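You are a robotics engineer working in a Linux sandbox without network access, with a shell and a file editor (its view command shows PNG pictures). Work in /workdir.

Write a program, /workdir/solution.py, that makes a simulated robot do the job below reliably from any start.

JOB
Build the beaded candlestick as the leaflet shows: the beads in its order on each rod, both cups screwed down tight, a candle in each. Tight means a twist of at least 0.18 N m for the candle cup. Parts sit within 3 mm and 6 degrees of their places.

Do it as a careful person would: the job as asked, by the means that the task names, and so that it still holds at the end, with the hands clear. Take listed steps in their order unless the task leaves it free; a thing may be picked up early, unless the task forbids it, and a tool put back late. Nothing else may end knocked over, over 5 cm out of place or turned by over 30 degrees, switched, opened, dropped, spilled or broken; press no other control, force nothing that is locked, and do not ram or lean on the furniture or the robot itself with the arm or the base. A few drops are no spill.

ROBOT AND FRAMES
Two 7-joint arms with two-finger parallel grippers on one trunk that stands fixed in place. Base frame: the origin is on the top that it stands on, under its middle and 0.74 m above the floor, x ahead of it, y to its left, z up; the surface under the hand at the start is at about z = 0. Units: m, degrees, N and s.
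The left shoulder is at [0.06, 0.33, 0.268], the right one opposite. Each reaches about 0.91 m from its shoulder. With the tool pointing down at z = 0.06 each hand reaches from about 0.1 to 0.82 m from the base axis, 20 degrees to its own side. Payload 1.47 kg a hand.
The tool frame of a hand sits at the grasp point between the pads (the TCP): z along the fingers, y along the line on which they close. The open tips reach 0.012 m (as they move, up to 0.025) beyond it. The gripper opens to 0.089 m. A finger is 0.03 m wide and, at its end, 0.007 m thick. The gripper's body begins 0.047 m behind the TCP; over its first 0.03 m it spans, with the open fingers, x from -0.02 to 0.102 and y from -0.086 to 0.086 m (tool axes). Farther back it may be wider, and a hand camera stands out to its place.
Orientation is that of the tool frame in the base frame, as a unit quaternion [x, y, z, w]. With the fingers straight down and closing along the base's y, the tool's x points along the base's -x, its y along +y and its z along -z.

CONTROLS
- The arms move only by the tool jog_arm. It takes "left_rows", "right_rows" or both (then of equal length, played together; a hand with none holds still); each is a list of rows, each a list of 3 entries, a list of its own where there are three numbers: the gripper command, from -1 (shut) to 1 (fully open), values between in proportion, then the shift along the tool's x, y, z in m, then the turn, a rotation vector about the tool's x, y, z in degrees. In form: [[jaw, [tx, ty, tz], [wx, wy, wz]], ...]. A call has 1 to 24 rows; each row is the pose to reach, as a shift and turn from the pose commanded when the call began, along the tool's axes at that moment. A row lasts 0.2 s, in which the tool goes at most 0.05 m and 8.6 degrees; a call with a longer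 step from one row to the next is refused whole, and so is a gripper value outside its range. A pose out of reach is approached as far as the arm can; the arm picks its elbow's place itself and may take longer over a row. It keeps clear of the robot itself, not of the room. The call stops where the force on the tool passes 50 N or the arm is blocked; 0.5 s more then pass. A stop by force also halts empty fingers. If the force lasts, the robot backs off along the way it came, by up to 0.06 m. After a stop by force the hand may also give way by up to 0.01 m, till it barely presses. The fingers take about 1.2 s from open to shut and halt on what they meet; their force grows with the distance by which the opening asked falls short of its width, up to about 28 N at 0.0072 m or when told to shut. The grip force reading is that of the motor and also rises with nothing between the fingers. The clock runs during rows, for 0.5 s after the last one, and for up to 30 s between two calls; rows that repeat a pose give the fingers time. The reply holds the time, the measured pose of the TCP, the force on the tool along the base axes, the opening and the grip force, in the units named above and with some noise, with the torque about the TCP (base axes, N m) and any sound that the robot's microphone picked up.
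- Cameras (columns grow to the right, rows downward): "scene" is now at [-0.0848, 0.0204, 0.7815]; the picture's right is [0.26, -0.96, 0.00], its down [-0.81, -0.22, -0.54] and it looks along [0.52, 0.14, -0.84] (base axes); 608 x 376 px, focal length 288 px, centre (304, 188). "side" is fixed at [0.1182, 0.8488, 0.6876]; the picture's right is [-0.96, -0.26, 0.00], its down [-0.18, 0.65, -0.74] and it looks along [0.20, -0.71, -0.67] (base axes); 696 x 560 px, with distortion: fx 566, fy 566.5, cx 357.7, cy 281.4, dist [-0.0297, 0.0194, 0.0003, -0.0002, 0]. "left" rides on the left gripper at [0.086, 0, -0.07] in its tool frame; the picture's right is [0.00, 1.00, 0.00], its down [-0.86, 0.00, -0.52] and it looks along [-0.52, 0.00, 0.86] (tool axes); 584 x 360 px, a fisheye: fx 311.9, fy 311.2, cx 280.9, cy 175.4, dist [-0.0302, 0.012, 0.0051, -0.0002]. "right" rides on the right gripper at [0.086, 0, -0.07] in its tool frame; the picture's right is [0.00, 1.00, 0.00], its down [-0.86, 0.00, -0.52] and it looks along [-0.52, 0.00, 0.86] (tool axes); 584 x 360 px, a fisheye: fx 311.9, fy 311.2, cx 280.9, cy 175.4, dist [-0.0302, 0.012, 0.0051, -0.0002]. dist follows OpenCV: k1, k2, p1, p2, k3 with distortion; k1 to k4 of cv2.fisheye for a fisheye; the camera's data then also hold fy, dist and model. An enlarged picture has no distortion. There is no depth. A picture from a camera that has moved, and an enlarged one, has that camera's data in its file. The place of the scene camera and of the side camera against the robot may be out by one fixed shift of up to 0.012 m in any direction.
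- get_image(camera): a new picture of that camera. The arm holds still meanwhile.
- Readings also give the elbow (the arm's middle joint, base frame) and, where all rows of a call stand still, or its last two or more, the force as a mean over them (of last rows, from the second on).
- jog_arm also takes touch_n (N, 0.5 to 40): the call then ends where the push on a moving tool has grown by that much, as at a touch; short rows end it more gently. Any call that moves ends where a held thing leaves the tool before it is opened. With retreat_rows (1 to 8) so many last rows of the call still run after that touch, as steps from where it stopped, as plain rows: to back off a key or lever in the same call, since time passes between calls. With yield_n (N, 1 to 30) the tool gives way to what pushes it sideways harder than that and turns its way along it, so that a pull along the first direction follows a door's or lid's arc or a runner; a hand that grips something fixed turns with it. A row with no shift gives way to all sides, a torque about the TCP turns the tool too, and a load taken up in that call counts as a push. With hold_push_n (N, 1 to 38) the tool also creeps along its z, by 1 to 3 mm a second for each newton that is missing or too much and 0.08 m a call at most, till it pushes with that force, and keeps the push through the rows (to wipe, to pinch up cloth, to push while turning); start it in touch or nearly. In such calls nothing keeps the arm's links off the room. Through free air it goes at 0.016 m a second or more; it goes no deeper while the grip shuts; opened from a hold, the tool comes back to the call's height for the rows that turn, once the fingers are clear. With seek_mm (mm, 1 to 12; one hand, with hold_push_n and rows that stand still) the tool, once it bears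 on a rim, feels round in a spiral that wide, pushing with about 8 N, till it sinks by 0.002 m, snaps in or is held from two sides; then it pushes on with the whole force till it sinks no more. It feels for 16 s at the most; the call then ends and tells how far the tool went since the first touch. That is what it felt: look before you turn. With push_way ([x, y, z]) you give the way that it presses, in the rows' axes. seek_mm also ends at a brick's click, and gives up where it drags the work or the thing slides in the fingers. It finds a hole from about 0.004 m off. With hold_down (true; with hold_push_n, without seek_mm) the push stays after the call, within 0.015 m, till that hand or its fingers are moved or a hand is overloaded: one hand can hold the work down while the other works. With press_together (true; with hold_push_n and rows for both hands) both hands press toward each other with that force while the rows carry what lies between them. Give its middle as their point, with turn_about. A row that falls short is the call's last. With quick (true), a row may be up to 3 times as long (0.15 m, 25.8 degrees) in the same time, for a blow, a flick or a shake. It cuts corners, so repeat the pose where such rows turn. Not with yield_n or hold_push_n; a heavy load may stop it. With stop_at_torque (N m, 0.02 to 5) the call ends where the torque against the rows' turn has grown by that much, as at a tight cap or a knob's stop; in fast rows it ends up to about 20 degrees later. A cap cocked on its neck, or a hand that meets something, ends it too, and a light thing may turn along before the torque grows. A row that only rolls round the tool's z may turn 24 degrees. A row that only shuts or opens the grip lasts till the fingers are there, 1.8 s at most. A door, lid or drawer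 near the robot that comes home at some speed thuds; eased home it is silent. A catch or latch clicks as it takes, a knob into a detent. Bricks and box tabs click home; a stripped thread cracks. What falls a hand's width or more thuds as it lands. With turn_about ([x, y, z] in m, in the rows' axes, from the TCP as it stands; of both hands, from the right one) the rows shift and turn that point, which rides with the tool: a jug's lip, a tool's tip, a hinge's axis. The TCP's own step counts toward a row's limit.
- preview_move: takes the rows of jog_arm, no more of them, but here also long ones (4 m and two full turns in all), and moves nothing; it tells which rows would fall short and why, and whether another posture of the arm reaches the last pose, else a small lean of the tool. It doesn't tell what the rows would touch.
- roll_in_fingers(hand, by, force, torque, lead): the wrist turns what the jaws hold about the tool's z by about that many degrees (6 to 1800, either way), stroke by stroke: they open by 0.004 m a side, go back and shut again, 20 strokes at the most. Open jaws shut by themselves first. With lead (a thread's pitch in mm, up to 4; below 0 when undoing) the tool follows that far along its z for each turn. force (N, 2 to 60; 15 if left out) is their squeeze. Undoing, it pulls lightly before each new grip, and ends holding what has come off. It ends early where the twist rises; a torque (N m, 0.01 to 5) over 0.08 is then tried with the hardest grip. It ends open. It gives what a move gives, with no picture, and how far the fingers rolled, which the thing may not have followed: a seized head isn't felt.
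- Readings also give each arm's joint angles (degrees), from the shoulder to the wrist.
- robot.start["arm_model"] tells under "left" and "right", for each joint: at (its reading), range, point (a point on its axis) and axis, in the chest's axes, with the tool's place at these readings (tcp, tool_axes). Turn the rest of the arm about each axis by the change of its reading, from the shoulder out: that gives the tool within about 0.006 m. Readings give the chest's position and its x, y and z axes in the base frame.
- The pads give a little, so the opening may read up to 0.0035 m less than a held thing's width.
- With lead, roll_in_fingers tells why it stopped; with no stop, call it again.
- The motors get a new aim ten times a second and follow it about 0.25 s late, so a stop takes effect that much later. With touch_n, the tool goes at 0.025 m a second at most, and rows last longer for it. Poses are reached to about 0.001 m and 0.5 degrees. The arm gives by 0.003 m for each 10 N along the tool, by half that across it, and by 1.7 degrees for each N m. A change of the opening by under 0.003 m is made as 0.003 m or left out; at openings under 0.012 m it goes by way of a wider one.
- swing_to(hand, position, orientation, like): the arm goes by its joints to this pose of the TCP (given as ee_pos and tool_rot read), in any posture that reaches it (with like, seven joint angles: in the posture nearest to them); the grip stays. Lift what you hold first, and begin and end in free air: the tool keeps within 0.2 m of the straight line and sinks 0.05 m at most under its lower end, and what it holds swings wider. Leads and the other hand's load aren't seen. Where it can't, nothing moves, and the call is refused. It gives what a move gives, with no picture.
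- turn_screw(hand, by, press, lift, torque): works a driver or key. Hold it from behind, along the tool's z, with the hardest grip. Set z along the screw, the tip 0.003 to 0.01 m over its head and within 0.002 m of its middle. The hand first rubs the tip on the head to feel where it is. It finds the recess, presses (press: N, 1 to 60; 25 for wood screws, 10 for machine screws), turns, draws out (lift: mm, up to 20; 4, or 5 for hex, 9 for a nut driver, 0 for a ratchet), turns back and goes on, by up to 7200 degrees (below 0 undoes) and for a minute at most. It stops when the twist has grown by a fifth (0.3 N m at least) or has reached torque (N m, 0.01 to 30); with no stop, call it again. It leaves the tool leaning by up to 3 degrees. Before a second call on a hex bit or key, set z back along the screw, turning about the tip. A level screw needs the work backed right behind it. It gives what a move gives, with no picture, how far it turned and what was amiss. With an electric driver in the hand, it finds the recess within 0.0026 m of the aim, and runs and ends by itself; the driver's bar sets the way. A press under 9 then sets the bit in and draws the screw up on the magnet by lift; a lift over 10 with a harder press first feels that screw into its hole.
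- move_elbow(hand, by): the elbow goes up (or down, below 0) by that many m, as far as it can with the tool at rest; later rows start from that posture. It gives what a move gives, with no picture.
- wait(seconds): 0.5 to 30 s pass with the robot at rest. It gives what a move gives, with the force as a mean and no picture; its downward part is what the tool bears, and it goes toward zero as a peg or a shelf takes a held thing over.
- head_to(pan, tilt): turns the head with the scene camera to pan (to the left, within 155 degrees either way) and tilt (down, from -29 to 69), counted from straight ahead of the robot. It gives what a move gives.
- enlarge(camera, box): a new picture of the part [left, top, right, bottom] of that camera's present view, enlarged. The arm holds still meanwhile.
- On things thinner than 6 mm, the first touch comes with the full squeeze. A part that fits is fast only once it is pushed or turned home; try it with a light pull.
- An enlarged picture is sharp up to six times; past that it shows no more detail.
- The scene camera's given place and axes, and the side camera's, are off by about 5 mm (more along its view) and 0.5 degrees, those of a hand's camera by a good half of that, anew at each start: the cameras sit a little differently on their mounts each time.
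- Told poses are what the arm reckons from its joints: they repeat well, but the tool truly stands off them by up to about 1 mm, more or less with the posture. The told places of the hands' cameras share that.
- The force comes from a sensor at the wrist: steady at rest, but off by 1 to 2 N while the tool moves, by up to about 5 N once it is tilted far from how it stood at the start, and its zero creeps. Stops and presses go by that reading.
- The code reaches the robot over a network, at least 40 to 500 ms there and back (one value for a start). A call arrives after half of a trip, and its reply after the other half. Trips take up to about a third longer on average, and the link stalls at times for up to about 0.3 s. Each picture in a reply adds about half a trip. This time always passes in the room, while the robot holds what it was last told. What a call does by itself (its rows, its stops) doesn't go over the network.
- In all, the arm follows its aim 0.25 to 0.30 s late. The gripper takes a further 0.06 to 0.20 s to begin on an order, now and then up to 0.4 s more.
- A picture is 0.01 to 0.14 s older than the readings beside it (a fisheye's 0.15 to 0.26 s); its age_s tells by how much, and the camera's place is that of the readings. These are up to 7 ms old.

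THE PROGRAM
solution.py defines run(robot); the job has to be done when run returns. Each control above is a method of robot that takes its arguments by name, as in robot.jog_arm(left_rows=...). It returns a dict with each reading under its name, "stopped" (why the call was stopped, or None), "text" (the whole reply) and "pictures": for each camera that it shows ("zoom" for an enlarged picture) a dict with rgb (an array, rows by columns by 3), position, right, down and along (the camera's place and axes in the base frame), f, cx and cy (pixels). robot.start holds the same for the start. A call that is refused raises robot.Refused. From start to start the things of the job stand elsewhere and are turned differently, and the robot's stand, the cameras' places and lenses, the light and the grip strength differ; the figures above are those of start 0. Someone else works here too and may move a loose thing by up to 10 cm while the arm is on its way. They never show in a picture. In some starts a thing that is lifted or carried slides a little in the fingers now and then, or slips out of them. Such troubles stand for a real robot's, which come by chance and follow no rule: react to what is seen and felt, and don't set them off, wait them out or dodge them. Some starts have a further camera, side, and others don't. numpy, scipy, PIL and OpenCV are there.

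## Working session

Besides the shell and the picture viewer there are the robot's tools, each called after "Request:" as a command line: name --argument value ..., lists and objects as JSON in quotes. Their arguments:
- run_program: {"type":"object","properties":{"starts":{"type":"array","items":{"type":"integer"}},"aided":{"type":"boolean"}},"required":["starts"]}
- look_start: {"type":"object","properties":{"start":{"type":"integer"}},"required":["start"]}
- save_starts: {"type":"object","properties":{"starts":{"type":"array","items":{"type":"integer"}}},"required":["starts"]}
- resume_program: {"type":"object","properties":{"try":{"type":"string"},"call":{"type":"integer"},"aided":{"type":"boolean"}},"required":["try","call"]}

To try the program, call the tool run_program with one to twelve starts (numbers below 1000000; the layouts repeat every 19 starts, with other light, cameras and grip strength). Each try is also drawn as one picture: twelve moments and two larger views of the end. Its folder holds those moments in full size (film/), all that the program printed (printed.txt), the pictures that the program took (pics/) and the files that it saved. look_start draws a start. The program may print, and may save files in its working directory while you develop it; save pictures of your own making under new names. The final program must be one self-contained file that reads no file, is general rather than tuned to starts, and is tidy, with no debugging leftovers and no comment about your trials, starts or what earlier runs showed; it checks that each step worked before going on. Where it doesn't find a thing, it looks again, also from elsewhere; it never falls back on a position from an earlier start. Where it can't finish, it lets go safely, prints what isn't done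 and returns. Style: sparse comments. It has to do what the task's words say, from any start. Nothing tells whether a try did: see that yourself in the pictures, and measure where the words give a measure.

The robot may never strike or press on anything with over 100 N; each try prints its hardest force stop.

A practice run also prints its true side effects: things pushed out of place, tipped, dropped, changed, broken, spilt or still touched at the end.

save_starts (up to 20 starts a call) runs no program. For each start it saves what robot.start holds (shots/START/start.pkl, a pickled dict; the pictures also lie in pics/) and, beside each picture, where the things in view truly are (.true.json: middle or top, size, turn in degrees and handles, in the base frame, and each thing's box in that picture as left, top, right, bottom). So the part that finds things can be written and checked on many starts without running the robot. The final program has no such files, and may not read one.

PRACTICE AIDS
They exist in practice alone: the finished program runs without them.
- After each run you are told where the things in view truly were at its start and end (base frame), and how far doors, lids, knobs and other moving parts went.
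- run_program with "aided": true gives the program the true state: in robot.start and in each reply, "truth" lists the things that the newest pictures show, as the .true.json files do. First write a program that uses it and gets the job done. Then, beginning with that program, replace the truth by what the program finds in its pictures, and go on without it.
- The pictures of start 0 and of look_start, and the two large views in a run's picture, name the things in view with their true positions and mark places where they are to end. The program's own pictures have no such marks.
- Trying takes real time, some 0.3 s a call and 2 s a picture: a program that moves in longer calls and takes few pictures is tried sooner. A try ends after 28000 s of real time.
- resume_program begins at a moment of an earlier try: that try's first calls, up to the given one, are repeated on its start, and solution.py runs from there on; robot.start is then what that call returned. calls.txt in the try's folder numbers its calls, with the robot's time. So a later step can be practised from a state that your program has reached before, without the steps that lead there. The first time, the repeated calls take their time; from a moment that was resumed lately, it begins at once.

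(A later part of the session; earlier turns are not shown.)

```bash
cd /workdir && cat src/30_view.py; cat dev/build.sh dev/ed.py dev/lg.sh dev/cap.py dev/t67.py
```

```text
# ---------------------------------------------------------------- pictures

MOUNT_AT = np.array([0.0864, 0.0, -0.0703])
MOUNT_AXES = unit([[0, 1, 0], [-0.856, 0, -0.517], [-0.517, 0, 0.856]])
FISHEYE_SIZE = (584, 360)


def sample(image, uv, nearest=False):
    flat = np.clip(uv, -9, 9999).astype(np.float32).reshape(-1, 2)
    count = len(flat)
    grid = np.concatenate([flat, np.zeros((-count % 512 or 512, 2), np.float32)]).reshape(-1, 512, 2)
    values = cv2.remap(image, grid, None, cv2.INTER_NEAREST if nearest else cv2.INTER_LINEAR)
    return values.reshape(grid.shape[0] * 512, -1)[:count].reshape(uv.shape[:-1] + image.shape[2:])


def tones(rgb):
    """Log brightness, redness and yellowness."""
    r, g, b = np.moveaxis(np.log(np.asarray(rgb, np.float32) + 10), -1, 0)
    return np.stack([(r + g + b) / 3, r - g, g - b], -1)


def contrast(image, blur):
    """The colour gradient's structure tensor, scaled to the height of a step."""
    image = image * np.float32([1, 1.3, 1]) * 2.5 * math.hypot(blur, 1)
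    gx, gy = (cv2.Sobel(image, -1, *order, scale=1 / 8) for order in ((1, 0), (0, 1)))
    return np.dstack([(gx * gx).sum(2), (gx * gy).sum(2), (gy * gy).sum(2)])


class View:
    """An enlarged picture with its camera; offset is the camera's true shift and turn in its own axes."""

    def __init__(self, picture, offset=np.zeros(6)):
        self.picture = picture
        self.rgb = np.ascontiguousarray(picture["rgb"])
        self.f, self.middle = picture["f"], np.array([picture["cx"], picture["cy"]])
        self.told_at = np.array(picture["position"], float)
        self.told_axes = Rotation.from_matrix([picture["right"], picture["down"], picture["along"]]).as_matrix()
        self.tool_axes = Rotation.from_matrix(self.told_axes.T @ MOUNT_AXES).as_matrix()
        self.tool_at = self.told_at - self.tool_axes @ MOUNT_AT
        self.open = np.ones(self.rgb.shape[:2], np.uint8)
        self.grey = np.array([np.median(tones(self.rgb[::8, ::8])[..., 0]), 0.03, 0.04])
        self.cache = {}
        self.correct(offset)

    def correct(self, offset):
        self.at = self.told_at + offset[:3] @ self.told_axes
        self.axes = Rotation.from_rotvec(offset[3:]).as_matrix().T @ self.told_axes

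    def in_hand(self, hide=True):
        """The same picture with its camera placed in the tool's frame."""
        view = copy.copy(self)
        view.at, view.axes = (self.at - self.tool_at) @ self.tool_axes, self.axes @ self.tool_axes
        view.open = self.open if hide else np.ones_like(self.open)
        return view

    def without(self, local):
        """The same picture with the hull of some points of the tool's frame hidden."""
        view = copy.copy(self)
        view.open = self.open.copy()
        view.hide(self.tool_at + local @ self.tool_axes.T)
        return view

    def project(self, points):
        c = (points - self.at) @ self.axes.T
        return self.middle + self.f * c[..., :2] / np.maximum(c[..., 2:], 1e-4)

    def ray(self, uv):
        xy = (np.asarray(uv, float) - self.middle) / self.f
        return unit(np.concatenate([xy, np.ones(xy.shape[:-1] + (1,))], -1) @ self.axes)

    def on_level(self, uv, z):
        ray = self.ray(uv)
        return self.at + ray * (z - self.at[2]) / ray[..., 2:]

    def scale(self, point):
        """Pixels for each metre at a point."""
        return self.f / max((point - self.at) @ self.axes[2], 0.02)

    def shows(self, points):
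        return sample(self.open, self.project(points), True) > 0

    def hide(self, points):
        ahead = (points - self.at) @ self.axes[2] > 0.015
        if ahead.sum() > 2:
            hull = cv2.convexHull(np.clip(self.project(points[ahead]), -2e4, 2e4).astype(np.int32))
            cv2.fillConvexPoly(self.open, hull, 0)

    def hide_balls(self, balls):
        shell = unit(np.array([(x, y, z) for x in (-1, 0, 1) for y in (-1, 0, 1) for z in (-1, 0, 1) if x or y or z]))
        for ball in balls:
            if np.linalg.norm(ball[:3] - self.at) > ball[3] + 0.03:
                self.hide(ball[:3] + 1.05 * ball[3] * shell)

    def hide_room(self, room):
        side, rise = (0, room.LEAFLET_HALF + 0.004, 0), room.LEAFLET_RISE
        corners = np.array([np.multiply(s, side) + c for s in (1, -1) for c in ((-0.004, 0, 0), rise, rise * (1.1, 0, 0))])
        solids = [room.leaflet + corners @ about(2, room.leaflet_yaw).T,
                  np.array([(x, room.side_wall + 0.01, z) for x in (-0.1, 0.8) for z in (0, 0.5)]),
                  np.array([(room.back_wall - 0.01, y, z) for y in (-0.6, 0.9) for z in (0, 0.5)])]
        for solid in solids:
            self.hide(np.linspace(solid[:, None], solid, 24).reshape(-1, 3))

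    def hide_hand(self, width, margin=0.0007):
        for middle, half in list(zip(*hand_boxes(width)))[:11]:
            self.hide(self.tool_at + (middle + CORNERS * (half + margin)) @ self.tool_axes.T)

    def filtered(self, effect, blur, uv):
        """The picture's tones or contrast at some pixels. They are kept coarse, to spare memory."""
        step = max(int(blur / 1.1), 1)
        if (effect, blur) not in self.cache:
            values = cv2.GaussianBlur(tones(self.rgb), (0, 0), blur)
            values = (effect(values, blur) if effect else values)[::step, ::step]
            self.cache[effect, blur] = np.int16(np.clip(np.round(5000 * values), -32767, 32767))
        return sample(self.cache[effect, blur], uv / step) / np.float32(5000)

    def tones(self, points, blur):
        return self.filtered(None, blur, self.project(points))

    def normals(self, points, ways):
        uv = self.project(points)
        along = unit(self.project(points + 1e-4 * ways) - uv)
        return uv, along[..., ::-1] * (-1, 1)

    def edge(self, uv, normal, blur):
        """How strong an edge lies across the normals at these pixels."""
        xx, xy, yy = np.moveaxis(self.filtered(contrast, blur, uv), -1, 0)
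        nx, ny = np.float32(normal[..., 0]), np.float32(normal[..., 1])
        across = np.maximum(xx * nx * nx + 2 * xy * nx * ny + yy * ny * ny, 0)
        return np.maximum(np.sqrt(across) - np.sqrt(np.maximum(xx + yy - across, 0)), 0)

    def blur_for(self, point, size):
        return min((1.0, 1.5, 2.2, 3.3, 5.0, 7.5, 11.0), key=lambda b: abs(math.log(b / (size * self.scale(point)))))


def edge_support(views, outline_for, size):
    """For n guesses, the mean edge strength (0 to 1) along their outlines, and how many views' worth of them show."""
    total, seen = 0.0, 0.0
    for view in views:
        points, ways = outline_for(view)
        uv, normal = view.normals(points, ways)
        strength = view.edge(uv, normal, view.blur_for(points.reshape(-1, 3)[0], size))
        shown = sample(view.open, uv, True)
        total = total + (shown * strength ** 2 / (strength ** 2 + 0.12 ** 2)).mean(-1)
        seen = seen + shown.mean(-1)
    return total / (seen + 0.15), seen


def nearest_edges(view, points, ways, reach):
    """Pixels, normals, signed steps to the best edge within reach (m), and the trust in each."""
    uv, normal = view.normals(points, ways)
    middle = points.mean(0)
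    blur = view.blur_for(middle, reach / 4)
    pixels = max(reach * view.scale(middle), 2.0)
    steps = np.linspace(-pixels, pixels, 2 * int(min(1.5 * pixels / blur, 12)) + 5)
    line = uv[:, None] + steps[:, None] * normal[:, None]
    strength = view.edge(line, normal[:, None], blur)
    peak = (strength[:, 1:-1] >= strength[:, :-2]) & (strength[:, 1:-1] >= strength[:, 2:])
    trust = strength[:, 1:-1] ** 2 / (strength[:, 1:-1] ** 2 + 0.1 ** 2) * peak
    best = (trust * strength[:, 1:-1] ** 0.15 * np.exp(-(steps[1:-1] / pixels) ** 2)).argmax(1)
    rows = np.arange(len(uv))
    a, b, c = (strength[rows, best + k] for k in range(3))
    step = steps[best + 1] + np.clip((c - a) / np.maximum(4 * b - 2 * a - 2 * c, 1e-6), -1, 1) * (steps[1] - steps[0])
    shown = sample(view.open, line, True)[rows, best + 1] * sample(view.open, uv, True)
    return uv, normal, step, trust[rows, best] * shown


class Fit:
    """The pose near at, R in which outline_for(view, at, R) lies on the views' edges.

    spread is the expected error of the shift (m) and turn (radians) along frame's axes, slack how far each view may
    be off across and along its sight, and reaches how far each round looks for edges. The search begins at start.
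    share is how much of the outline found an edge.
    """

    def __init__(self, views, outline_for, at, R, spread, reaches, slack=(1e-5, 1e-5), frame=np.eye(3), start=None):
        self.at, self.R = at if start is None else start, R
        views = [view for view in views if view.shows(outline_for(view, self.at, R)[0]).any()] or views[:1]
        spread = np.r_[spread, np.tile((slack[0], slack[0], slack[1]), len(views))]
        sights = [frame_on(unit(at - view.at)) for view in views]
        x = np.r_[(self.at - at) @ frame, np.zeros(len(spread) - 3)]
        for reach in reaches:
            rows, misses, trusts, seen = [], [], [], 0
            for k, view in enumerate(views):
                points, ways = outline_for(view, self.at, self.R)
                lever, own = points - self.at, slice(6 + 3 * k, 9 + 3 * k)
                points = points + sights[k] @ x[own]
                uv, normal, step, trust = nearest_edges(view, points, ways, reach)
                depth = np.maximum((points - view.at) @ view.axes[2], 0.02)[:, None]
                across = normal @ view.axes[:2]
                across = across - view.axes[2] * (across * (points - view.at)).sum(1)[:, None] / depth
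                row = np.zeros((len(uv), len(x)))
                row[:, :6], row[:, own] = np.hstack([across @ frame, np.cross(lever, across) @ frame]), across @ sights[k]
                noise = np.maximum(reach / 2.5, 0.7 * depth / view.f)
                rows.append(row / noise)
                misses.append(step * (depth / noise)[:, 0] / view.f)
                trusts.append(trust)
                seen += sample(view.open, uv, True).sum()
            A, miss, trust = np.vstack(rows), np.concatenate(misses), np.concatenate(trusts)
            weight = trust / (1 + miss ** 2)
            for _ in range(4):
                H = A.T @ (A * weight[:, None]) + np.diag(spread ** -2.0)
                change = np.linalg.solve(H, A.T @ (weight * miss) - x / spread ** 2)
                weight = trust / (1 + (miss - A @ change) ** 2) ** 2
            x = x + change
            self.at, self.R = at + frame @ x[:3], Rotation.from_rotvec(frame @ x[3:6]).as_matrix() @ R
        self.share = (trust * (np.abs(miss - A @ change) < 1.3)).sum() / (seen + 10)
        self.error = np.sqrt(np.diag(np.linalg.inv(H))[:6])
        self.shifts = [(view, sight @ x[6 + 3 * k:9 + 3 * k]) for k, (view, sight) in enumerate(zip(views, sights))]


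def segments(ends, spacing):
    """Points along line segments, and the segments' directions."""
    counts = [int(np.linalg.norm(b - a) / spacing) + 2 for a, b in ends]
    return (np.vstack([np.linspace(a, b, n) for (a, b), n in zip(ends, counts)]),
            np.repeat(unit(ends[:, 1] - ends[:, 0]), counts, 0))


def finger_outline(width):
    """Edges of both fingers that stand out against the table, in the tool's frame."""
    edges = 0.001 * np.array([
        [(-11, 0, -1.05), (10, 0, -1.05)], [(-14.7, 0, -5), (-14.7, 0, -34)], [(13.8, 3, 0.15), (13.8, 6, 0.15)],
        [(15.77, 6.92, -3), (15.77, 6.92, -9)], [(7.8, 13.86, -13), (7.8, 13.86, -26)],
    ]) + (0, width / 2, tip_reach(width))
    return segments(np.vstack([edges, edges * (1, -1, 1)]), 0.0012)


def mount_error(views):
    """How a hand's camera truly sits on its mount, from pictures of the fingers; and the share of edges found."""
    views = [view.in_hand(hide=False) for view in views]
    shifts = np.mgrid[-0.007:0.0071:0.0007, -0.007:0.0071:0.0007, -0.012:0.0121:0.002].reshape(3, -1).T @ MOUNT_AXES

    def placed(view, at, R):
        points, ways = finger_outline(view.width)
        return at + (points - MOUNT_AT) @ R.T, ways @ R.T

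    support, _ = edge_support(views, lambda view: placed(view, MOUNT_AT + shifts[:, None], np.eye(3)), 0.0005)
    fit = Fit(views, placed, MOUNT_AT + shifts[support.argmax()], np.eye(3), [0.003] * 3 + [0.004] * 3,
              (0.0015, 0.001, 0.0006, 0.0004, 0.0003))
    turn = Rotation.from_matrix(fit.R.T).as_rotvec()
    return np.r_[MOUNT_AXES @ fit.R.T @ (MOUNT_AT - fit.at), MOUNT_AXES @ turn], fit.share
#!/bin/bash
cd /workdir; cat src/*.py dev/rec.py dev/common.py ${1:-dev/e.py} > solution.py; python3 -c "import ast;ast.parse(open('solution.py').read())"
def sub(f,a,b):
    f='/workdir/'+f; s=open(f).read(); assert s.count(a)==1,(f,a,s.count(a)); open(f,'w').write(s.replace(a,b))
def between(f,a,b,new):
    """replace from the start of a up to the start of b (None = end)"""
    f='/workdir/'+f; s=open(f).read(); assert s.count(a)==1,(f,a,s.count(a)); i=s.index(a); j=len(s) if b is None else s.index(b,i+1); open(f,'w').write(s[:i]+new+s[j:])
#!/usr/bin/env python3
import sys,re
run=sys.argv[1]; a=int(sys.argv[2]) if len(sys.argv)>2 else 0; b=int(sys.argv[3]) if len(sys.argv)>3 else 99999; pat=sys.argv[4] if len(sys.argv)>4 else ''
def short(m):
    x=float(m.group(0)); return ('%.1f'%x if abs(x)>=1.5 else '%.3f'%x).rstrip('0').rstrip('.').replace('0.','.',1) if abs(x)<1 else '%.1f'%x
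for l in open(f'/workdir/runs/{run}/log.txt'):
    m=re.match(r'\[(\d+) ',l)
    if m and not a<=int(m.group(1))<=b or not re.search(pat,l): continue
    l=re.sub(r'-?\d+\.\d{3,}',short,l.rstrip()).replace(' bead',''); l=re.sub(' +',' ',l).replace('[ ','[').replace(' ]',']')
    print(re.sub(r'^\[(\d+) \d+s\]',r'\1',l)[:220])
from sv import *
import os
class Cap:
    """Replays captured perception inputs of a run."""
    def __init__(s,run):
        s.run=run; s.C=calls(run); s.items=[]
        with open(f'/workdir/runs/{run}/cap.pkl','rb') as f:
            while True:
                try: s.items.append(pickle.load(f))
                except EOFError: break
    def view(s,i,offset=np.zeros(6),grey=None,hidden=None):
        class Fake: Refused=Exception
        f=Fake(); f.start=next(c[2] for c in s.C[i::-1] if 'left_ee_pos' in c[2]); rig=Rig(f); n,k,r=s.C[i]
        f.enlarge=lambda **kk:{'pictures':{'zoom':decode(r['pictures']['zoom'])}}
        rig.offset[k['camera']]=offset; v=rig.enlarge(k['camera'],k['box']); v.index=i
        if grey is not None: v.grey=grey
        return v if hidden is None else v.without(hidden)
    def dec(s,a):
        if isinstance(a,list): return [s.dec(b) for b in a]
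        if isinstance(a,tuple) and a and isinstance(a[0],str):
            if a[0]=='View': return s.view(*a[1:])
            if a[0]=='Kind': return KN[a[1]]
            if a[0]=='Rod': return ROD_ENDS[a[1]]
            d={k:s.dec(b) for k,b in a[1].items()}
            if a[0]=='Part':
                p=Part(d['kind'],d['at'],d['axis']); p.__dict__.update(d); return p
            o=globals()[a[0]].__new__(globals()[a[0]]); o.__dict__.update(d); return o
        return a
    def get(s,name,ns=None):
        for n,i,a,k in s.items:
            if n==name and (ns is None or i in ns): yield i,s.dec(a),k
def shade(v):
    v=copy.copy(v); v.rgb=np.where(v.open[...,None]>0,v.rgb,v.rgb//2+np.uint8([0,0,90])); return v
from src import *
import os,re
for run in sorted(os.listdir('/workdir/runs')):
    if run[:3] not in sys.argv[1:] or not os.path.exists(f'/workdir/runs/{run}/calls.pkl'): continue
    out='';tot=0;last=-99;g=0
    C=calls(run)
    for i,(n,k,r) in enumerate(C):
        if n=='roll_in_fingers' and 'left_ee_pos' in r:
            if i-last>25: out+=' ||'; tot=0
            last=i; tot+=r['fingers rolled']; s=r['stopped']
            if s:
                m=re.search(r'about ([\d.]+)',s); out+=' %d:%s'%(tot,m.group(1) if m else 'ASK' if 'asked' in s else s)
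                g=C[i+1][2].get(k['hand']+'_finger_force'); 
            elif tot>2100: out+=' %d:-'%tot
    print(run,'g',g,out[:230])
```

```bash
cd /workdir/dev && export OMP_NUM_THREADS=1 OPENBLAS_NUM_THREADS=1 && python3 t67.py 026 028 030 031 2>&1 | cut -c1-200; cat t66.py; cat rec.py common.py e.py
```

```text
026_start10 g 0 
026_start14 g 0 
026_start15 g 27.6  || 2194:ASK || 2203:ASK
026_start16 g 27.6  || 2198:ASK || 2173:ASK
026_start17 g 28.2  || 2192:ASK || 2191:ASK
026_start18 g 28.0  || 2142:ASK || 2165:ASK
026_start4 g 28.2  || 2168:ASK || 2186:ASK
026_start5 g 0 
028_start24 g 0 
028_start25 g 27.7  || 2153:ASK || 2212:ASK
028_start26 g 28.4  || 2175:ASK || 2206:ASK
028_start27 g 27.0  || 2191:ASK || 2176:ASK
028_start29 g 27.7  || 2181:ASK || 2192:ASK
028_start30 g 27.9  || 2183:ASK || 2153:ASK
028_start31 g 27.8  || 2192:ASK || 2181:ASK
028_start32 g 0 
028_start33 g 0 
030_start19 g 28.0  || 2191:ASK || 2172:ASK
030_start20 g 22.7  || 2150:0.23 2160:ASK || 2198:ASK
030_start21 g 0 
030_start22 g 28.0  || 2150:0.29 2151:ASK || 2193:ASK
030_start23 g 23.1  || 2162:ASK || 2212:ASK
030_start24 g 26.7  || 2197:ASK || 2182:ASK
030_start32 g 28.4  || 2182:ASK
030_start33 g 28.4  || 2172:ASK || 2142:ASK
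030_start35 g 28.4  || 2141:ASK || 2171:ASK
031_start28 g 24.6  || 2203:ASK
031_start34 g 27.8  || 2182:ASK || 2172:ASK
031_start36 g 21.6  || 2192:ASK 3043:- 3933:- 4839:- || 21:ASK || 2240:ASK 2950:ASK
031_start37 g 27.5  || 2150:0.26 || 2212:ASK
031_start40 g 26.2  || 2183:ASK || 2163:ASK
031_start43 g 19.9  || 2160:0.28 3026:- 3786:- 4264:- || 1264:0.25 || 810:0.29 || || || ||
031_start48 g 27.0  || 2187:ASK || 2150:0.27 2151:ASK
031_start51 g 28.3  || 2183:ASK || 2224:ASK
031_start54 g 27.9  || 2197:ASK || 2204:ASK
from src import *
run=sys.argv[1]; C=calls(run); h=sys.argv[4]
for i in range(int(sys.argv[2]),int(sys.argv[3])):
    n,k,r=C[i]
    if 'left_ee_pos' not in r: print(i,n); continue
    R=Rotation.from_quat(r[h+'_tool_rot']).as_matrix(); o=other(h)
    print(i,n[:4],np.round(r[h+'_ee_pos'],4),'yaw %.1f'%np.degrees(math.atan2(R[1,0],R[0,0])),'F',r[h+'_contact_force'],'T',r[h+'_wrist_torque'],'w %.4f g %.0f'%(r[h+'_gripper_width'],r[h+'_finger_force']),'| oth',np.round(r[o+'_ee_pos'],4),r[o+'_contact_force'])

# ---- dev recorder
import pickle, time, sys, traceback
class Rec:
    def __init__(s,robot):
        s.robot=robot; s.start=robot.start; s.Refused=robot.Refused; s.f=open('calls.pkl','wb'); s.n=0; s.last_t=0; s.txt=open('log.txt','w'); s.t0=time.time()
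        s.dump('start',{},robot.start)
    def dump(s,name,k,r):
        r=dict(r); r['pictures']={c:{a:(cv2.imencode('.webp',b[...,::-1],[cv2.IMWRITE_WEBP_QUALITY,97])[1].tobytes() if a=='rgb' else b) for a,b in p.items()} for c,p in r.get('pictures',{}).items()}
        pickle.dump((name,k,r),s.f); s.f.flush()
    def __getattr__(s,name):
        def f(**k):
            s.n+=1
            try: r=getattr(s.robot,name)(**k)
            except s.Refused as e:
                s.dump(name,k,{'refused':str(e)}); note('REFUSED',name,e); raise
            s.dump(name,k,r); s.last_t=r.get('t',s.last_t)
            if r.get('stopped') and 'as was asked' not in r['stopped']: note('stopped',name,r['stopped'][:95])
            if r.get('truth'): s.truth=r['truth']
            for l in r['text'].split('\n'):
                if any(w in l for w in('sound','leant','hear','left the','thud','crack','click')): note('TEXT',l[:200])
            return r
        return f
REC=None
def note(*a):
    if REC: print('[%d %.0fs]'%(REC.n,time.time()-REC.t0),*a,file=REC.txt,flush=True)
    else: print(*a)
np.set_printoptions(precision=4,suppress=True,linewidth=200)
_run=run
_enl=Rig.enlarge
def _enlarge(self,camera,box):
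    v=_enl(self,camera,box); v.index=REC.n; v.offset=self.offset[camera]; v.hidden=None; return v
Rig.enlarge=_enlarge
_wo=View.without
def _without(self,local):
    v=_wo(self,local); v.hidden=local; return v
View.without=_without
CAP=open('cap.pkl','wb')
def _enc(a):
    if isinstance(a,View): return ('View',a.index,a.offset,a.grey,a.hidden)
    if isinstance(a,Kind): return ('Kind',a.name)
    if isinstance(a,Shape): return ('Rod',ROD_ENDS.index(a))
    if isinstance(a,(Part,Hold,Slab,Room)): return (type(a).__name__,{k:_enc(b) for k,b in a.__dict__.items() if k not in('balls','failed')})
    if isinstance(a,list): return [_enc(b) for b in a]
    return a
def _cap(name):
    f=globals()[name]
    def g(*a,**k):
        pickle.dump((name,REC.n,_enc(list(a)),k),CAP); CAP.flush(); return f(*a,**k)
    globals()[name]=g
for _n in('locate_closely','locate_held','locate_upright'): _cap(_n)
_read=World.read
def _wread(self,views,held):
    pickle.dump(('read',REC.n,_enc([self.room,views,held,[list(s) for s in self.stand.stacks],list(self.stand.tight)]),{}),CAP)
    _read(self,views,held)
    pickle.dump(('world',REC.n,_enc([self.room,self.boards,list(self.stand.tips),self.parts]),{}),CAP); CAP.flush()
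    note('survey tips',self.stand.tips,len(self.parts),'weak',[(p.kind.name,p.at.round(3).tolist(),round(float(p.score),2)) for p in self.parts if p.score<0.4])
World.read=_wread
def run(robot):
    global REC
    REC=Rec(robot)
    try: _run(REC)
    except Exception:
        note(traceback.format_exc()); print(traceback.format_exc()[-600:])
    note('END t',REC.last_t); print('calls',REC.n,'t',REC.last_t,'real %.0f'%(time.time()-REC.t0))
```

```bash
cd /workdir && for r in runs/031_*; do echo $r; dev/lg.sh $(basename $r) 0 9999 "twist|rolled" | cut -c1-190 | head -24; done 2>&1 | head -150
```

```text
runs/031_start28
607 rolled 1070.0 1070.0 None [.4 .128 .174] [-1.4 1.4 14.6]
608 rolled 900.0 1970.0 None [.401 .128 .172] [-0.5 0.3 14.]
609 stopped roll_in_fingers the twist at the wrist rose to the torque asked for
609 rolled 233.0 2203.0 the twist at the wrist rose to the torque asked for [.401 .127 .172] [-0.7 0.4 14.1]
614 twist [0. 0.17 0.25 0.21 0.3]
runs/031_start34
564 rolled 1080.0 1080.0 None [.345 .168 .177] [-1.2 -3.5 14.8]
565 rolled 930.0 2010.0 None [.345 .168 .177] [-0.9 -2.8 14.3]
566 stopped roll_in_fingers the twist at the wrist rose to the torque asked for
566 rolled 172.0 2182.0 the twist at the wrist rose to the torque asked for [.344 .167 .178] [-0.7 -2.5 14.4]
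571 twist [0. 0.2 0.26 0.26 0.3]
644 rolled 1080.0 1080.0 None [.247 .189 .212] [-2.3 -1.7 15.]
645 rolled 960.0 2040.0 None [.247 .189 .211] [-3.5 -0.5 14.8]
646 stopped roll_in_fingers the twist at the wrist rose to the torque asked for
646 rolled 132.0 2172.0 the twist at the wrist rose to the torque asked for [.247 .19 .211] [-3. -0.5 14.4]
654 twist [0. 0.17 0.11 0.17 0.24 0.1 0.22 0.36]
runs/031_start36
566 rolled 1060.0 1060.0 None [.326 .198 .173] [-0.9 -0.4 14.8]
567 rolled 900.0 1960.0 None [.326 .199 .171] [-0.2 -0.3 14.7]
568 stopped roll_in_fingers the twist at the wrist rose to the torque asked for
568 rolled 232.0 2192.0 the twist at the wrist rose to the torque asked for [.325 .198 .17] [-0.2 -0.2 14.4]
586 twist [0. 0.12 0.09 0.12 0.15 0.14 0.13 0.1 0.09 0.11 0.05 0.07 0.1 0.07 0.09 0.08 0.05 0.08]
588 rolled 851.0 3043.0 None [.313 .2 .177] [-0.2 1.8 14.5]
589 rolled 890.0 3933.0 None [.297 .215 .181] [0.5 1.9 14.2]
590 rolled 906.0 4839.0 None [.29 .224 .181] [0.3 0.2 14.4]
662 stopped roll_in_fingers the twist at the wrist rose to the torque asked for
662 rolled 21.0 4860.0 the twist at the wrist rose to the torque asked for [.291 .223 .17] [0.1 -5.3 15.6]
664 twist [0. 0.33]
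809 rolled 1040.0 1040.0 None [.25 .132 .208] [-3.2 0.1 14.]
810 rolled 900.0 1940.0 None [.249 .132 .205] [-3.2 -0.2 14.]
811 stopped roll_in_fingers the twist at the wrist rose to the torque asked for
811 rolled 300.0 2240.0 the twist at the wrist rose to the torque asked for [.25 .133 .206] [-3.1 -0.6 13.9]
829 twist [0. 0.12 0.13 0.11 0.14 0.13 -0.02 0.1 0.07 0.08 0.07 0.07 0.07 0.04 0.06 0.06 0.01 0.03]
831 stopped roll_in_fingers the twist at the wrist rose to the torque asked for
831 rolled 710.0 2950.0 the twist at the wrist rose to the torque asked for [.241 .138 .207] [-2.4 0.2 16.5]
849 twist [0. 0.18 0.24 0.2 0.29 0.24 0.23 0.28 0.26 0.18 0.24 0.17 0.22 0.18 0.24 0.21 0.15 0.21]
runs/031_start37
670 rolled 1080.0 1080.0 None [.184 .173 .173] [-0.4 -0.5 15.4]
671 rolled 930.0 2010.0 None [.185 .176 .17] [0. 0. 15.]
672 rolled 140.0 2150.0 it turns too hard, or the strokes slip, at about 0.26 N m [.185 .176 .17] [-0.1 0.2 14.8]
690 twist [0. 0.22 0.21 0.19 0.25 0.2 0.2 0.21 0.2 0.2 0.18 0.2 0.19 0.2 0.2 0.22 0.22 0.2]
831 rolled 1080.0 1080.0 None [.275 .132 .209] [-0.3 0.2 14.6]
832 rolled 960.0 2040.0 None [.274 .132 .207] [0.8 0.4 13.9]
833 stopped roll_in_fingers the twist at the wrist rose to the torque asked for
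833 rolled 172.0 2212.0 the twist at the wrist rose to the torque asked for [.274 .133 .208] [0.6 0. 14.4]
836 twist [0. 0.19 0.3]
runs/031_start40
507 rolled 1010.0 1010.0 None [.169 .175 .173] [-3.4 2.1 16.1]
508 rolled 890.0 1900.0 None [.169 .175 .171] [-3.5 1.9 16.]
509 stopped roll_in_fingers the twist at the wrist rose to the torque asked for
509 rolled 283.0 2183.0 the twist at the wrist rose to the torque asked for [.169 .174 .171] [-3.7 1.5 16.]
514 twist [0. 0.13 0.23 0.28 0.36]
590 rolled 1080.0 1080.0 None [.27 .164 .211] [-0.5 0. 15.6]
591 rolled 950.0 2030.0 None [.27 .164 .21] [-0.4 0.2 15.6]
592 stopped roll_in_fingers the twist at the wrist rose to the torque asked for
592 rolled 133.0 2163.0 the twist at the wrist rose to the torque asked for [.269 .164 .21] [-0.4 0.1 15.6]
599 twist [0. 0.2 0.15 0.22 0.17 0.21 0.32]
runs/031_start43
634 rolled 1080.0 1080.0 None [0.2 .101 .173] [-2. -0.2 16.5]
635 rolled 940.0 2020.0 None [.2 .101 .172] [-0.6 2.6 15.5]
636 rolled 140.0 2160.0 it turns too hard, or the strokes slip, at about 0.28 N m [.201 .101 .171] [-0.4 2.3 15.4]
654 twist [0. 0.18 0.19 0.16 0.17 0.15 0.14 0.12 0.12 0.13 0.12 0.15 0.15 0.14 0.14 0.12 0.15 0.12]
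656 rolled 866.0 3026.0 None [.201 .102 .172] [-0.6 1.1 15.7]
657 rolled 760.0 3786.0 None [.202 .102 .171] [0.3 2.2 15.3]
658 rolled 478.0 4264.0 None [.203 .102 .171] [0.3 2.4 14.9]
685 rolled 880.0 5144.0 None [.204 .103 .169] [-0.5 0.7 16.1]
710 rolled 384.0 5528.0 it turns too hard, or the strokes slip, at about 0.25 N m [.205 .107 .168] [-1. -0.2 14.1]
728 twist [0. 0.18 0.17 0.18 0.18 0.19 0.15 0.16 0.14 0.16 0.11 0.13 0.13 0.09 0.12 0.1 0.12 0.09]
796 rolled 810.0 6338.0 it turns too hard, or the strokes slip, at about 0.29 N m [.207 .108 .167] [0.1 1.3 14.3]
814 twist [0. 0.12 0.12 0.09 0.1 0.09 0.09 0.09 0.08 0.06 0.06 0.05 0.03 0.03 0.03 0.02 0.02 0.01]
842 rolled 820.0 7158.0 None [.208 .109 .169] [0.3 1.7 14.2]
866 rolled 761.0 7919.0 None [.209 .113 .168] [-0.7 0.9 14.1]
932 rolled 940.0 8859.0 None [.21 .115 .168] [-0.6 -0.3 14.9]
956 rolled 870.0 9729.0 None [.211 .117 .169] [-0.7 -1.2 15.]
985 rolled 990.0 10719.0 None [.213 .122 .17] [0.1 0.6 14.9]
1050 rolled 850.0 11569.0 None [.216 .124 .169] [0.8 0.1 14.2]
1075 rolled 586.0 12155.0 None [.218 .126 .167] [-0.2 0.5 14.9]
runs/031_start48
525 rolled 1050.0 1050.0 None [.188 .065 .172] [-0.7 0.4 14.3]
526 rolled 900.0 1950.0 None [.188 .066 .169] [-0.8 0.2 13.8]
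527 stopped roll_in_fingers the twist at the wrist rose to the torque asked for
527 rolled 237.0 2187.0 the twist at the wrist rose to the torque asked for [.187 .065 .169] [-0.7 0.4 14.1]
530 twist [0. 0.25 0.32]
614 rolled 1080.0 1080.0 None [.278 .114 .211] [-0.3 -0.5 14.8]
615 rolled 930.0 2010.0 None [.278 .116 .211] [0.6 1.1 15.9]
616 rolled 140.0 2150.0 it turns too hard, or the strokes slip, at about 0.27 N m [.278 .115 .21] [0.7 1.1 15.7]
634 twist [0. 0.12 0.15 0.16 0.15 0.16 0.12 0.12 0.12 0.11 0.1 0.09 0.1 0.1 0.07 0.05 0.04 0.03]
636 stopped roll_in_fingers the twist at the wrist rose to the torque asked for
636 rolled 1.0 2151.0 the twist at the wrist rose to the torque asked for [.278 .115 .21] [0.6 1.1 15.7]
644 twist [0. 0.25 0.22 0.2 0.22 0.25 0.26 0.34]
runs/031_start51
574 rolled 1080.0 1080.0 None [.242 .122 .173] [0.1 -0.2 15.3]
575 rolled 920.0 2000.0 None [.242 .122 .171] [0.6 0.8 15.]
576 stopped roll_in_fingers the twist at the wrist rose to the torque asked for
576 rolled 183.0 2183.0 the twist at the wrist rose to the torque asked for [.242 .123 .171] [0.1 0.3 15.1]
581 twist [0. 0.17 0.28 0.27 0.31]
762 rolled 1070.0 1070.0 None [.189 .205 0.21] [-1.4 1.1 15.4]
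763 rolled 900.0 1970.0 None [.189 .205 .207] [-1.2 1.1 16.]
764 stopped roll_in_fingers the twist at the wrist rose to the torque asked for
764 rolled 254.0 2224.0 the twist at the wrist rose to the torque asked for [.189 .206 .207] [-1. 1. 15.8]
766 twist [0. 0.33]
runs/031_start54
512 rolled 1040.0 1040.0 None [.229 .146 .173] [-1.2 3. 17.7]
513 rolled 900.0 1940.0 None [.229 .145 .171] [-1.7 1.9 17.3]
514 stopped roll_in_fingers the twist at the wrist rose to the torque asked for
514 rolled 257.0 2197.0 the twist at the wrist rose to the torque asked for [.229 .145 .171] [-1.4 2.3 18.3]
519 twist [0. 0.15 0.23 0.26 0.31]
603 rolled 970.0 970.0 None [.128 .142 .208] [-2.2 1.2 16.1]
604 rolled 920.0 1890.0 None [.128 0.14 .207] [-2. 0.3 11.2]
605 stopped roll_in_fingers the twist at the wrist rose to the torque asked for
605 rolled 314.0 2204.0 the twist at the wrist rose to the torque asked for [.128 .141 .206] [-2.3 0.8 16.6]
609 twist [0. 0.18 0.22 0.31]
```

```bash
cd /workdir && for r in runs/026_* runs/028_* runs/030_* runs/031_*; do dev/lg.sh $(basename $r) 0 9999 "" | awk -v R=$(basename $r) '/ grasp /{d=($3=="dish")} d&&/ down /{dn=$0} d&&/ grip /{print R, dn, "|", $0; n=0} d&&/ held /&&n<1{print "        ", $0; n++} d&&/TROUBLE/{print "        ",$0}' ; done 2>&1 | cut -c1-200 | head -120
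```

```text
         464 TROUBLE the dish lies otherwise than it seemed
026_start15 478 down [.115 .01 -.219] [-0.1 0. 0.2] hold [-.009 0. .019] [.174 0. -.985] | 479 grip .055 [-0.2 0. 0.3]
         483 held across -0.4 along 0.9 turn 1 0.67 vs 0.67
026_start15 608 down [.231 .138 -.175] [0.4 -0.2 -1.3] hold [-.001 0. .017] [.174 0. -.985] | 609 grip .054 [-0.4 -0.6 2.]
         610 stopped jog_arm stopped in row 2 (left hand): the held thing left the tool; the commanded pose is now the measu
         610 TROUBLE the dish slipped out of the fingers
026_start15 661 down [-.097 .1 -.333] [-0.2 0.3 -1.6] hold [-.003 0. .016] [.643 0. -.766] | 662 grip .053 [-0.4 1.7 1.2]
         667 held across -0.2 along -0.3 turn 0 0.68 vs 0.68
026_start16 416 down [.236 0.09 -.32] [-0.4 -0.2 0.3] hold [-.009 0. .019] [.174 0. -.985] | 417 grip .054 [-0.6 0. 0.3]
         422 held across 0.1 along -0.6 turn 0 0.61 vs 0.61
026_start16 569 down [-.509 -.551 -.26] [-0.4 -0.5 0.4] hold [0. 0. .019] [0. 0. -1.] | 570 grip .054 [-0.2 -0.2 0.5]
         575 held across 0.3 along -0.3 turn 0 0.52 vs 0.52
026_start17 522 down [.707 -.187 0.38] [-0.7 0. 0.] hold [-.001 0. .017] [.174 0. -.985] | 523 grip .053 [-0.7 -0.1 0.]
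         528 held across 0.5 along 0.6 turn 0 0.55 vs 0.55
026_start17 690 down [.025 .119 .351] [0.6 0.4 -0.4] hold [-.009 0. .019] [.174 0. -.985] | 691 grip .055 [0.5 0.6 -0.1]
         695 held across 0.7 along -0.4 turn 0 0.59 vs 0.59
026_start18 483 down [.584 -.033 .072] [-0.4 1.6 1.8] hold [-.011 -0. .019] [.766 0. -.643] | 484 grip .055 [-0.3 1.6 2.]
         489 held across 0.1 along 0.5 turn 5 0.66 vs 0.60
026_start18 651 down [.412 .263 -.079] [0.6 -0.1 1.] hold [-.009 0. .019] [.174 0. -.985] | 652 grip .054 [0.5 0. 1.2]
         657 held across 0.5 along 0.1 turn 1 0.62 vs 0.62
026_start4 499 down [.864 .207 .248] [0.4 -0.5 0.7] hold [-.009 0. .019] [.174 0. -.985] | 500 grip .055 [0.4 -0.8 0.7]
         505 held across -0.7 along 0.9 turn 0 0.58 vs 0.58
026_start4 603 down [.361 -.095 .086] [0.1 -0.4 0.1] hold [-.009 0. .019] [.174 0. -.985] | 604 grip .054 [0.1 -0.4 0.4]
         609 held across -1.0 along 0.7 turn 0 0.60 vs 0.60
026_start5 509 down [-.1 -1.1 .683] [-0.2 0.3 -0.1] hold [-.009 0. .019] [.174 0. -.985] | 510 grip .055 [-0.2 0.3 -0.1]
         515 held across -0.7 along 0.3 turn 0 0.62 vs 0.62
028_start24 426 down [-.127 -.731 .776] [1.1 0.2 0.5] hold [-.009 0. .019] [.174 0. -.985] | 427 grip .055 [0.8 0.4 0.8]
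         432 held across -0.2 along -0.0 turn 0 0.59 vs 0.59
028_start25 410 down [-.061 .097 -.316] [0.3 0.2 -0.9] hold [-.011 0. .009] [.766 0. -.643] | 411 grip .054 [0.4 0.2 -0.6]
         416 held across -0.9 along 0.0 turn 0 0.67 vs 0.67
028_start25 515 down [.279 .291 .035] [0.3 -0.2 -0.7] hold [-.011 0. .008] [.866 0. -0.5] | 516 grip .054 [0.3 -0.1 -0.4]
         521 held across -0.5 along -0.0 turn 0 0.51 vs 0.51
028_start26 449 down [.29 -.017 .029] [0.1 -0.3 0.] hold [-.009 0. .019] [.174 0. -.985] | 450 grip .055 [0.1 -0.3 0.]
         455 held across -0.2 along 0.0 turn 0 0.61 vs 0.61
028_start26 588 down [.178 -.453 -.196] [1. -0.6 0.7] hold [-.011 0. .008] [.866 0. -0.5] | 589 grip .053 [0.8 -0.7 -0.2]
         597 held across -0.2 along -0.0 turn 0 0.61 vs 0.61
028_start27 380 down [.215 .393 .682] [-0.4 -0.3 0.8] hold [-.009 0. .019] [.174 0. -.985] | 381 grip .054 [-0.3 -0.4 1.]
         385 held across -0.8 along 0.0 turn 0 0.64 vs 0.64
028_start27 491 down [-.068 -.099 .128] [-0.7 0.6 0.] hold [-.009 0. .019] [.174 0. -.985] | 492 grip .053 [-0.8 0.2 0.4]
         493 stopped jog_arm stopped in row 2 (left hand): the held thing left the tool; the commanded pose is now the measu
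         493 TROUBLE the dish slipped out of the fingers
028_start27 539 down [-.019 -.254 .713] [-1.1 0.3 0.4] hold [-.009 0. .019] [.174 0. -.985] | 540 grip .053 [-1.6 -0.2 3.8]
         544 held across -0.9 along 0.0 turn 0 0.53 vs 0.53
028_start29 449 down [.19 -.523 -.17] [-0.5 0.2 -0.8] hold [-.009 0. .019] [.174 0. -.985] | 450 grip .055 [-0.6 0.1 -0.6]
         455 held across -0.1 along 0.0 turn 0 0.59 vs 0.59
028_start29 561 down [-.058 .442 .057] [-0.3 0.2 -0.2] hold [-.009 0. .02] [.342 0. -.94] | 562 grip .054 [-0.3 0.3 0.1]
         569 held across -0.8 along 0.0 turn 0 0.62 vs 0.62
028_start30 873 down [-.305 -.342 .192] [0.6 0.6 0.2] hold [-.009 0. .019] [.174 0. -.985] | 874 grip .055 [0.2 0.7 0.4]
         878 held across 0.8 along 0.0 turn 0 0.58 vs 0.58
028_start30 982 down [.391 .025 .201] [-1.5 0.5 0.9] hold [-.009 0. .019] [.174 0. -.985] | 983 grip .054 [-1.7 0.5 1.1]
         987 held across 0.5 along 0.0 turn 0 0.54 vs 0.54
028_start31 419 down [-.015 .105 .685] [-0.6 1.1 -1.] hold [-.009 0. .019] [.174 0. -.985] | 420 grip .055 [-1.2 0.4 2.1]
         424 held across 0.3 along -0.0 turn 0 0.53 vs 0.53
028_start31 534 down [-.352 .005 -.588] [-0.6 1.4 -1.9] hold [-.009 0. .019] [.174 0. -.985] | 535 grip .055 [-0.4 1.5 -1.7]
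         539 held across 0.5 along 0.0 turn 0 0.47 vs 0.47
028_start33 473 down [-.283 -.425 -.32] [-0.1 -0.2 -0.2] hold [-.006 -0. .016] [0.5 0. -.866] | 474 grip .054 [-0.3 -0.7 2.7]
         479 held across 0.2 along 0.0 turn 0 0.76 vs 0.76
030_start19 416 down [-.047 -.281 .388] [-0.2 0.2 0.1] hold [-.003 0. .016] [.643 0. -.766] | 417 grip .054 [-0.8 -0.3 3.2]
         422 held across 0.2 along -0.3 turn 1 0.54 vs 0.54
030_start19 523 down [-.725 .993 .071] [0.1 0.4 0.2] hold [-.009 0. .019] [.174 0. -.985] | 524 grip .053 [0.2 0.4 0.5]
         528 held across 0.9 along -0.2 turn 0 0.43 vs 0.43
030_start20 424 down [-.298 -.226 .182] [-1.1 0.2 -2.2] hold [-.011 0. .009] [.766 0. -.643] | 425 grip .054 [-1.6 0.2 -2.3]
         430 held across -0.3 along -0.2 turn 0 0.53 vs 0.53
030_start20 610 down [-.407 .078 -.053] [0.8 0.1 -0.4] hold [-.011 0. .013] [.766 -0. -.643] | 611 grip .053 [0.9 0. -0.1]
         616 held across 1.0 along -0.4 turn 5 0.60 vs 0.55
030_start22 430 down [.707 -.191 .028] [0. -1. 1.1] hold [-.009 0. .019] [.174 0. -.985] | 431 grip .053 [-0.1 -1.1 1.3]
         435 held across 0.4 along -0.2 turn 0 0.61 vs 0.61
030_start22 553 down [-.272 .168 -.32] [-0.2 -0.4 1.2] hold [-.009 0. .019] [.174 0. -.985] | 554 grip .053 [-0.3 -0.4 1.4]
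         558 held across -0.6 along -0.2 turn 0 0.64 vs 0.64
030_start23 473 down [.024 -.331 -.383] [-0.4 0.2 0.5] hold [-.009 0. .019] [.174 0. -.985] | 474 grip .054 [-0.3 0.2 0.8]
         478 held across -0.1 along 0.3 turn 0 0.59 vs 0.59
030_start23 633 down [.358 .197 -.056] [-0.4 -0.4 -0.1] hold [-.009 0. .019] [.174 0. -.985] | 634 grip .054 [-1.3 -1.5 3.8]
         639 held across -0.9 along 0.5 turn 0 0.54 vs 0.54
030_start24 422 down [.294 -.33 .284] [0.9 0.2 0.5] hold [-.009 0. .019] [.174 0. -.985] | 423 grip .055 [0.7 0.2 0.8]
         428 held across 0.1 along 0.0 turn 0 0.61 vs 0.61
030_start24 709 down [.232 -.188 .226] [0.7 -0.6 0.6] hold [-0.01 0. .02] [0.5 0. -.866] | 710 grip .054 [0.4 -0.8 0.7]
         715 held across 0.3 along 0.5 turn 1 0.57 vs 0.57
030_start32 542 down [.438 .478 -.348] [-0.4 0.4 0.5] hold [-.001 0. .017] [.174 0. -.985] | 543 grip .054 [-0.2 0.6 0.8]
         548 held across 0.9 along -0.2 turn 0 0.63 vs 0.63
030_start32 738 down [.42 -.032 -.259] [0.1 0.4 0.7] hold [-.009 0. .019] [.174 0. -.985] | 739 grip .053 [0.1 0.7 0.5]
         743 held across 0.5 along -0.5 turn 0 0.56 vs 0.56
030_start33 480 down [.426 -.59 .097] [0. -0.1 -0.2] hold [-.006 -0. .016] [0.5 0. -.866] | 481 grip .054 [0.2 -0.3 0.]
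         486 held across -0.4 along 0.3 turn 1 0.77 vs 0.77
030_start33 583 down [.426 -.299 .342] [1.3 0.8 -0.7] hold [-.009 0. .019] [.174 0. -.985] | 584 grip .055 [1.3 0.8 -0.4]
         588 held across -0.2 along -1.5 turn 0 0.62 vs 0.62
030_start35 479 down [.237 .212 .281] [0.2 -0.8 -0.9] hold [-.009 0. .019] [.174 0. -.985] | 480 grip .054 [0.3 -0.6 -0.6]
         485 held across -0.6 along 0.2 turn 0 0.60 vs 0.60
030_start35 594 down [.156 -0.07 .091] [-0.4 0.8 0.4] hold [.009 0. .019] [-.174 0. -.985] | 595 grip .054 [-0.3 0.3 0.7]
         600 held across 0.7 along 0.2 turn 0 0.44 vs 0.44
031_start28 429 down [-.226 -.259 .059] [0. -0.4 -0.3] hold [-.009 0. .019] [.174 0. -.985] | 430 grip .055 [0. -0.5 0.1]
         435 held across 1.5 along 0.4 turn 1 0.18 vs 0.18
         443 TROUBLE the dish doesn't show well in the fingers
         456 TROUBLE the dish slipped out of the fingers
031_start28 506 down [-.464 -.028 -.398] [1.7 -0.3 0.3] hold [-.009 0. .019] [.174 0. -.985] | 507 grip .055 [1.8 -0.4 0.6]
         511 held across 0.7 along 0.2 turn 0 0.55 vs 0.55
         628 TROUBLE the dish lies otherwise than it seemed
         629 TROUBLE no dish can be gripped
         678 TROUBLE the dish lies otherwise than it seemed
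         726 TROUBLE the dish lies otherwise than it seemed
         727 TROUBLE no dish can be gripped
         775 TROUBLE the dish lies otherwise than it seemed
         814 TROUBLE no dish can be gripped
         858 TROUBLE the dish lies otherwise than it seemed
         859 TROUBLE no dish can be gripped
         898 TROUBLE no dish can be gripped
         941 TROUBLE the dish lies otherwise than it seemed
         942 TROUBLE no dish can be gripped
         980 TROUBLE no dish can be gripped
         1023 TROUBLE the dish lies otherwise than it seemed
         1024 TROUBLE no dish can be gripped
031_start34 481 down [-.02 .559 .148] [0.4 0.4 0.1] hold [-.001 0. .017] [.174 0. -.985] | 482 grip .054 [1. 1.4 2.7]
         486 held across 0.5 along -0.2 turn 0 0.60 vs 0.60
031_start34 585 down [.246 -.295 .403] [0.2 -2.3 -1.1] hold [-.009 0. .019] [.174 0. -.985] | 586 grip .053 [0.2 -2.4 -0.8]
         590 held across 1.4 along -0.4 turn 0 0.57 vs 0.57
031_start36 413 down [-.454 .172 .267] [0.2 -0.8 -0.1] hold [-.001 0. .017] [.174 0. -.985] | 414 grip .053 [0.4 -0.7 0.]
         419 held across 0.8 along 0.2 turn 0 0.67 vs 0.67
031_start36 681 down [.095 .896 -.158] [-0.3 -0.2 0.9] hold [-.009 0. .019] [.174 0. -.985] | 682 grip .055 [-0.3 -0.3 0.6]
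         686 held across -0.1 along -0.0 turn 0 0.53 vs 0.53
031_start37 429 down [-.104 .146 .354] [0.4 -0.3 0.5] hold [-.009 0. .019] [.174 0. -.985] | 430 grip .054 [0.3 -0.3 0.5]
         435 held across -0.1 along 0.4 turn 0 0.58 vs 0.58
```

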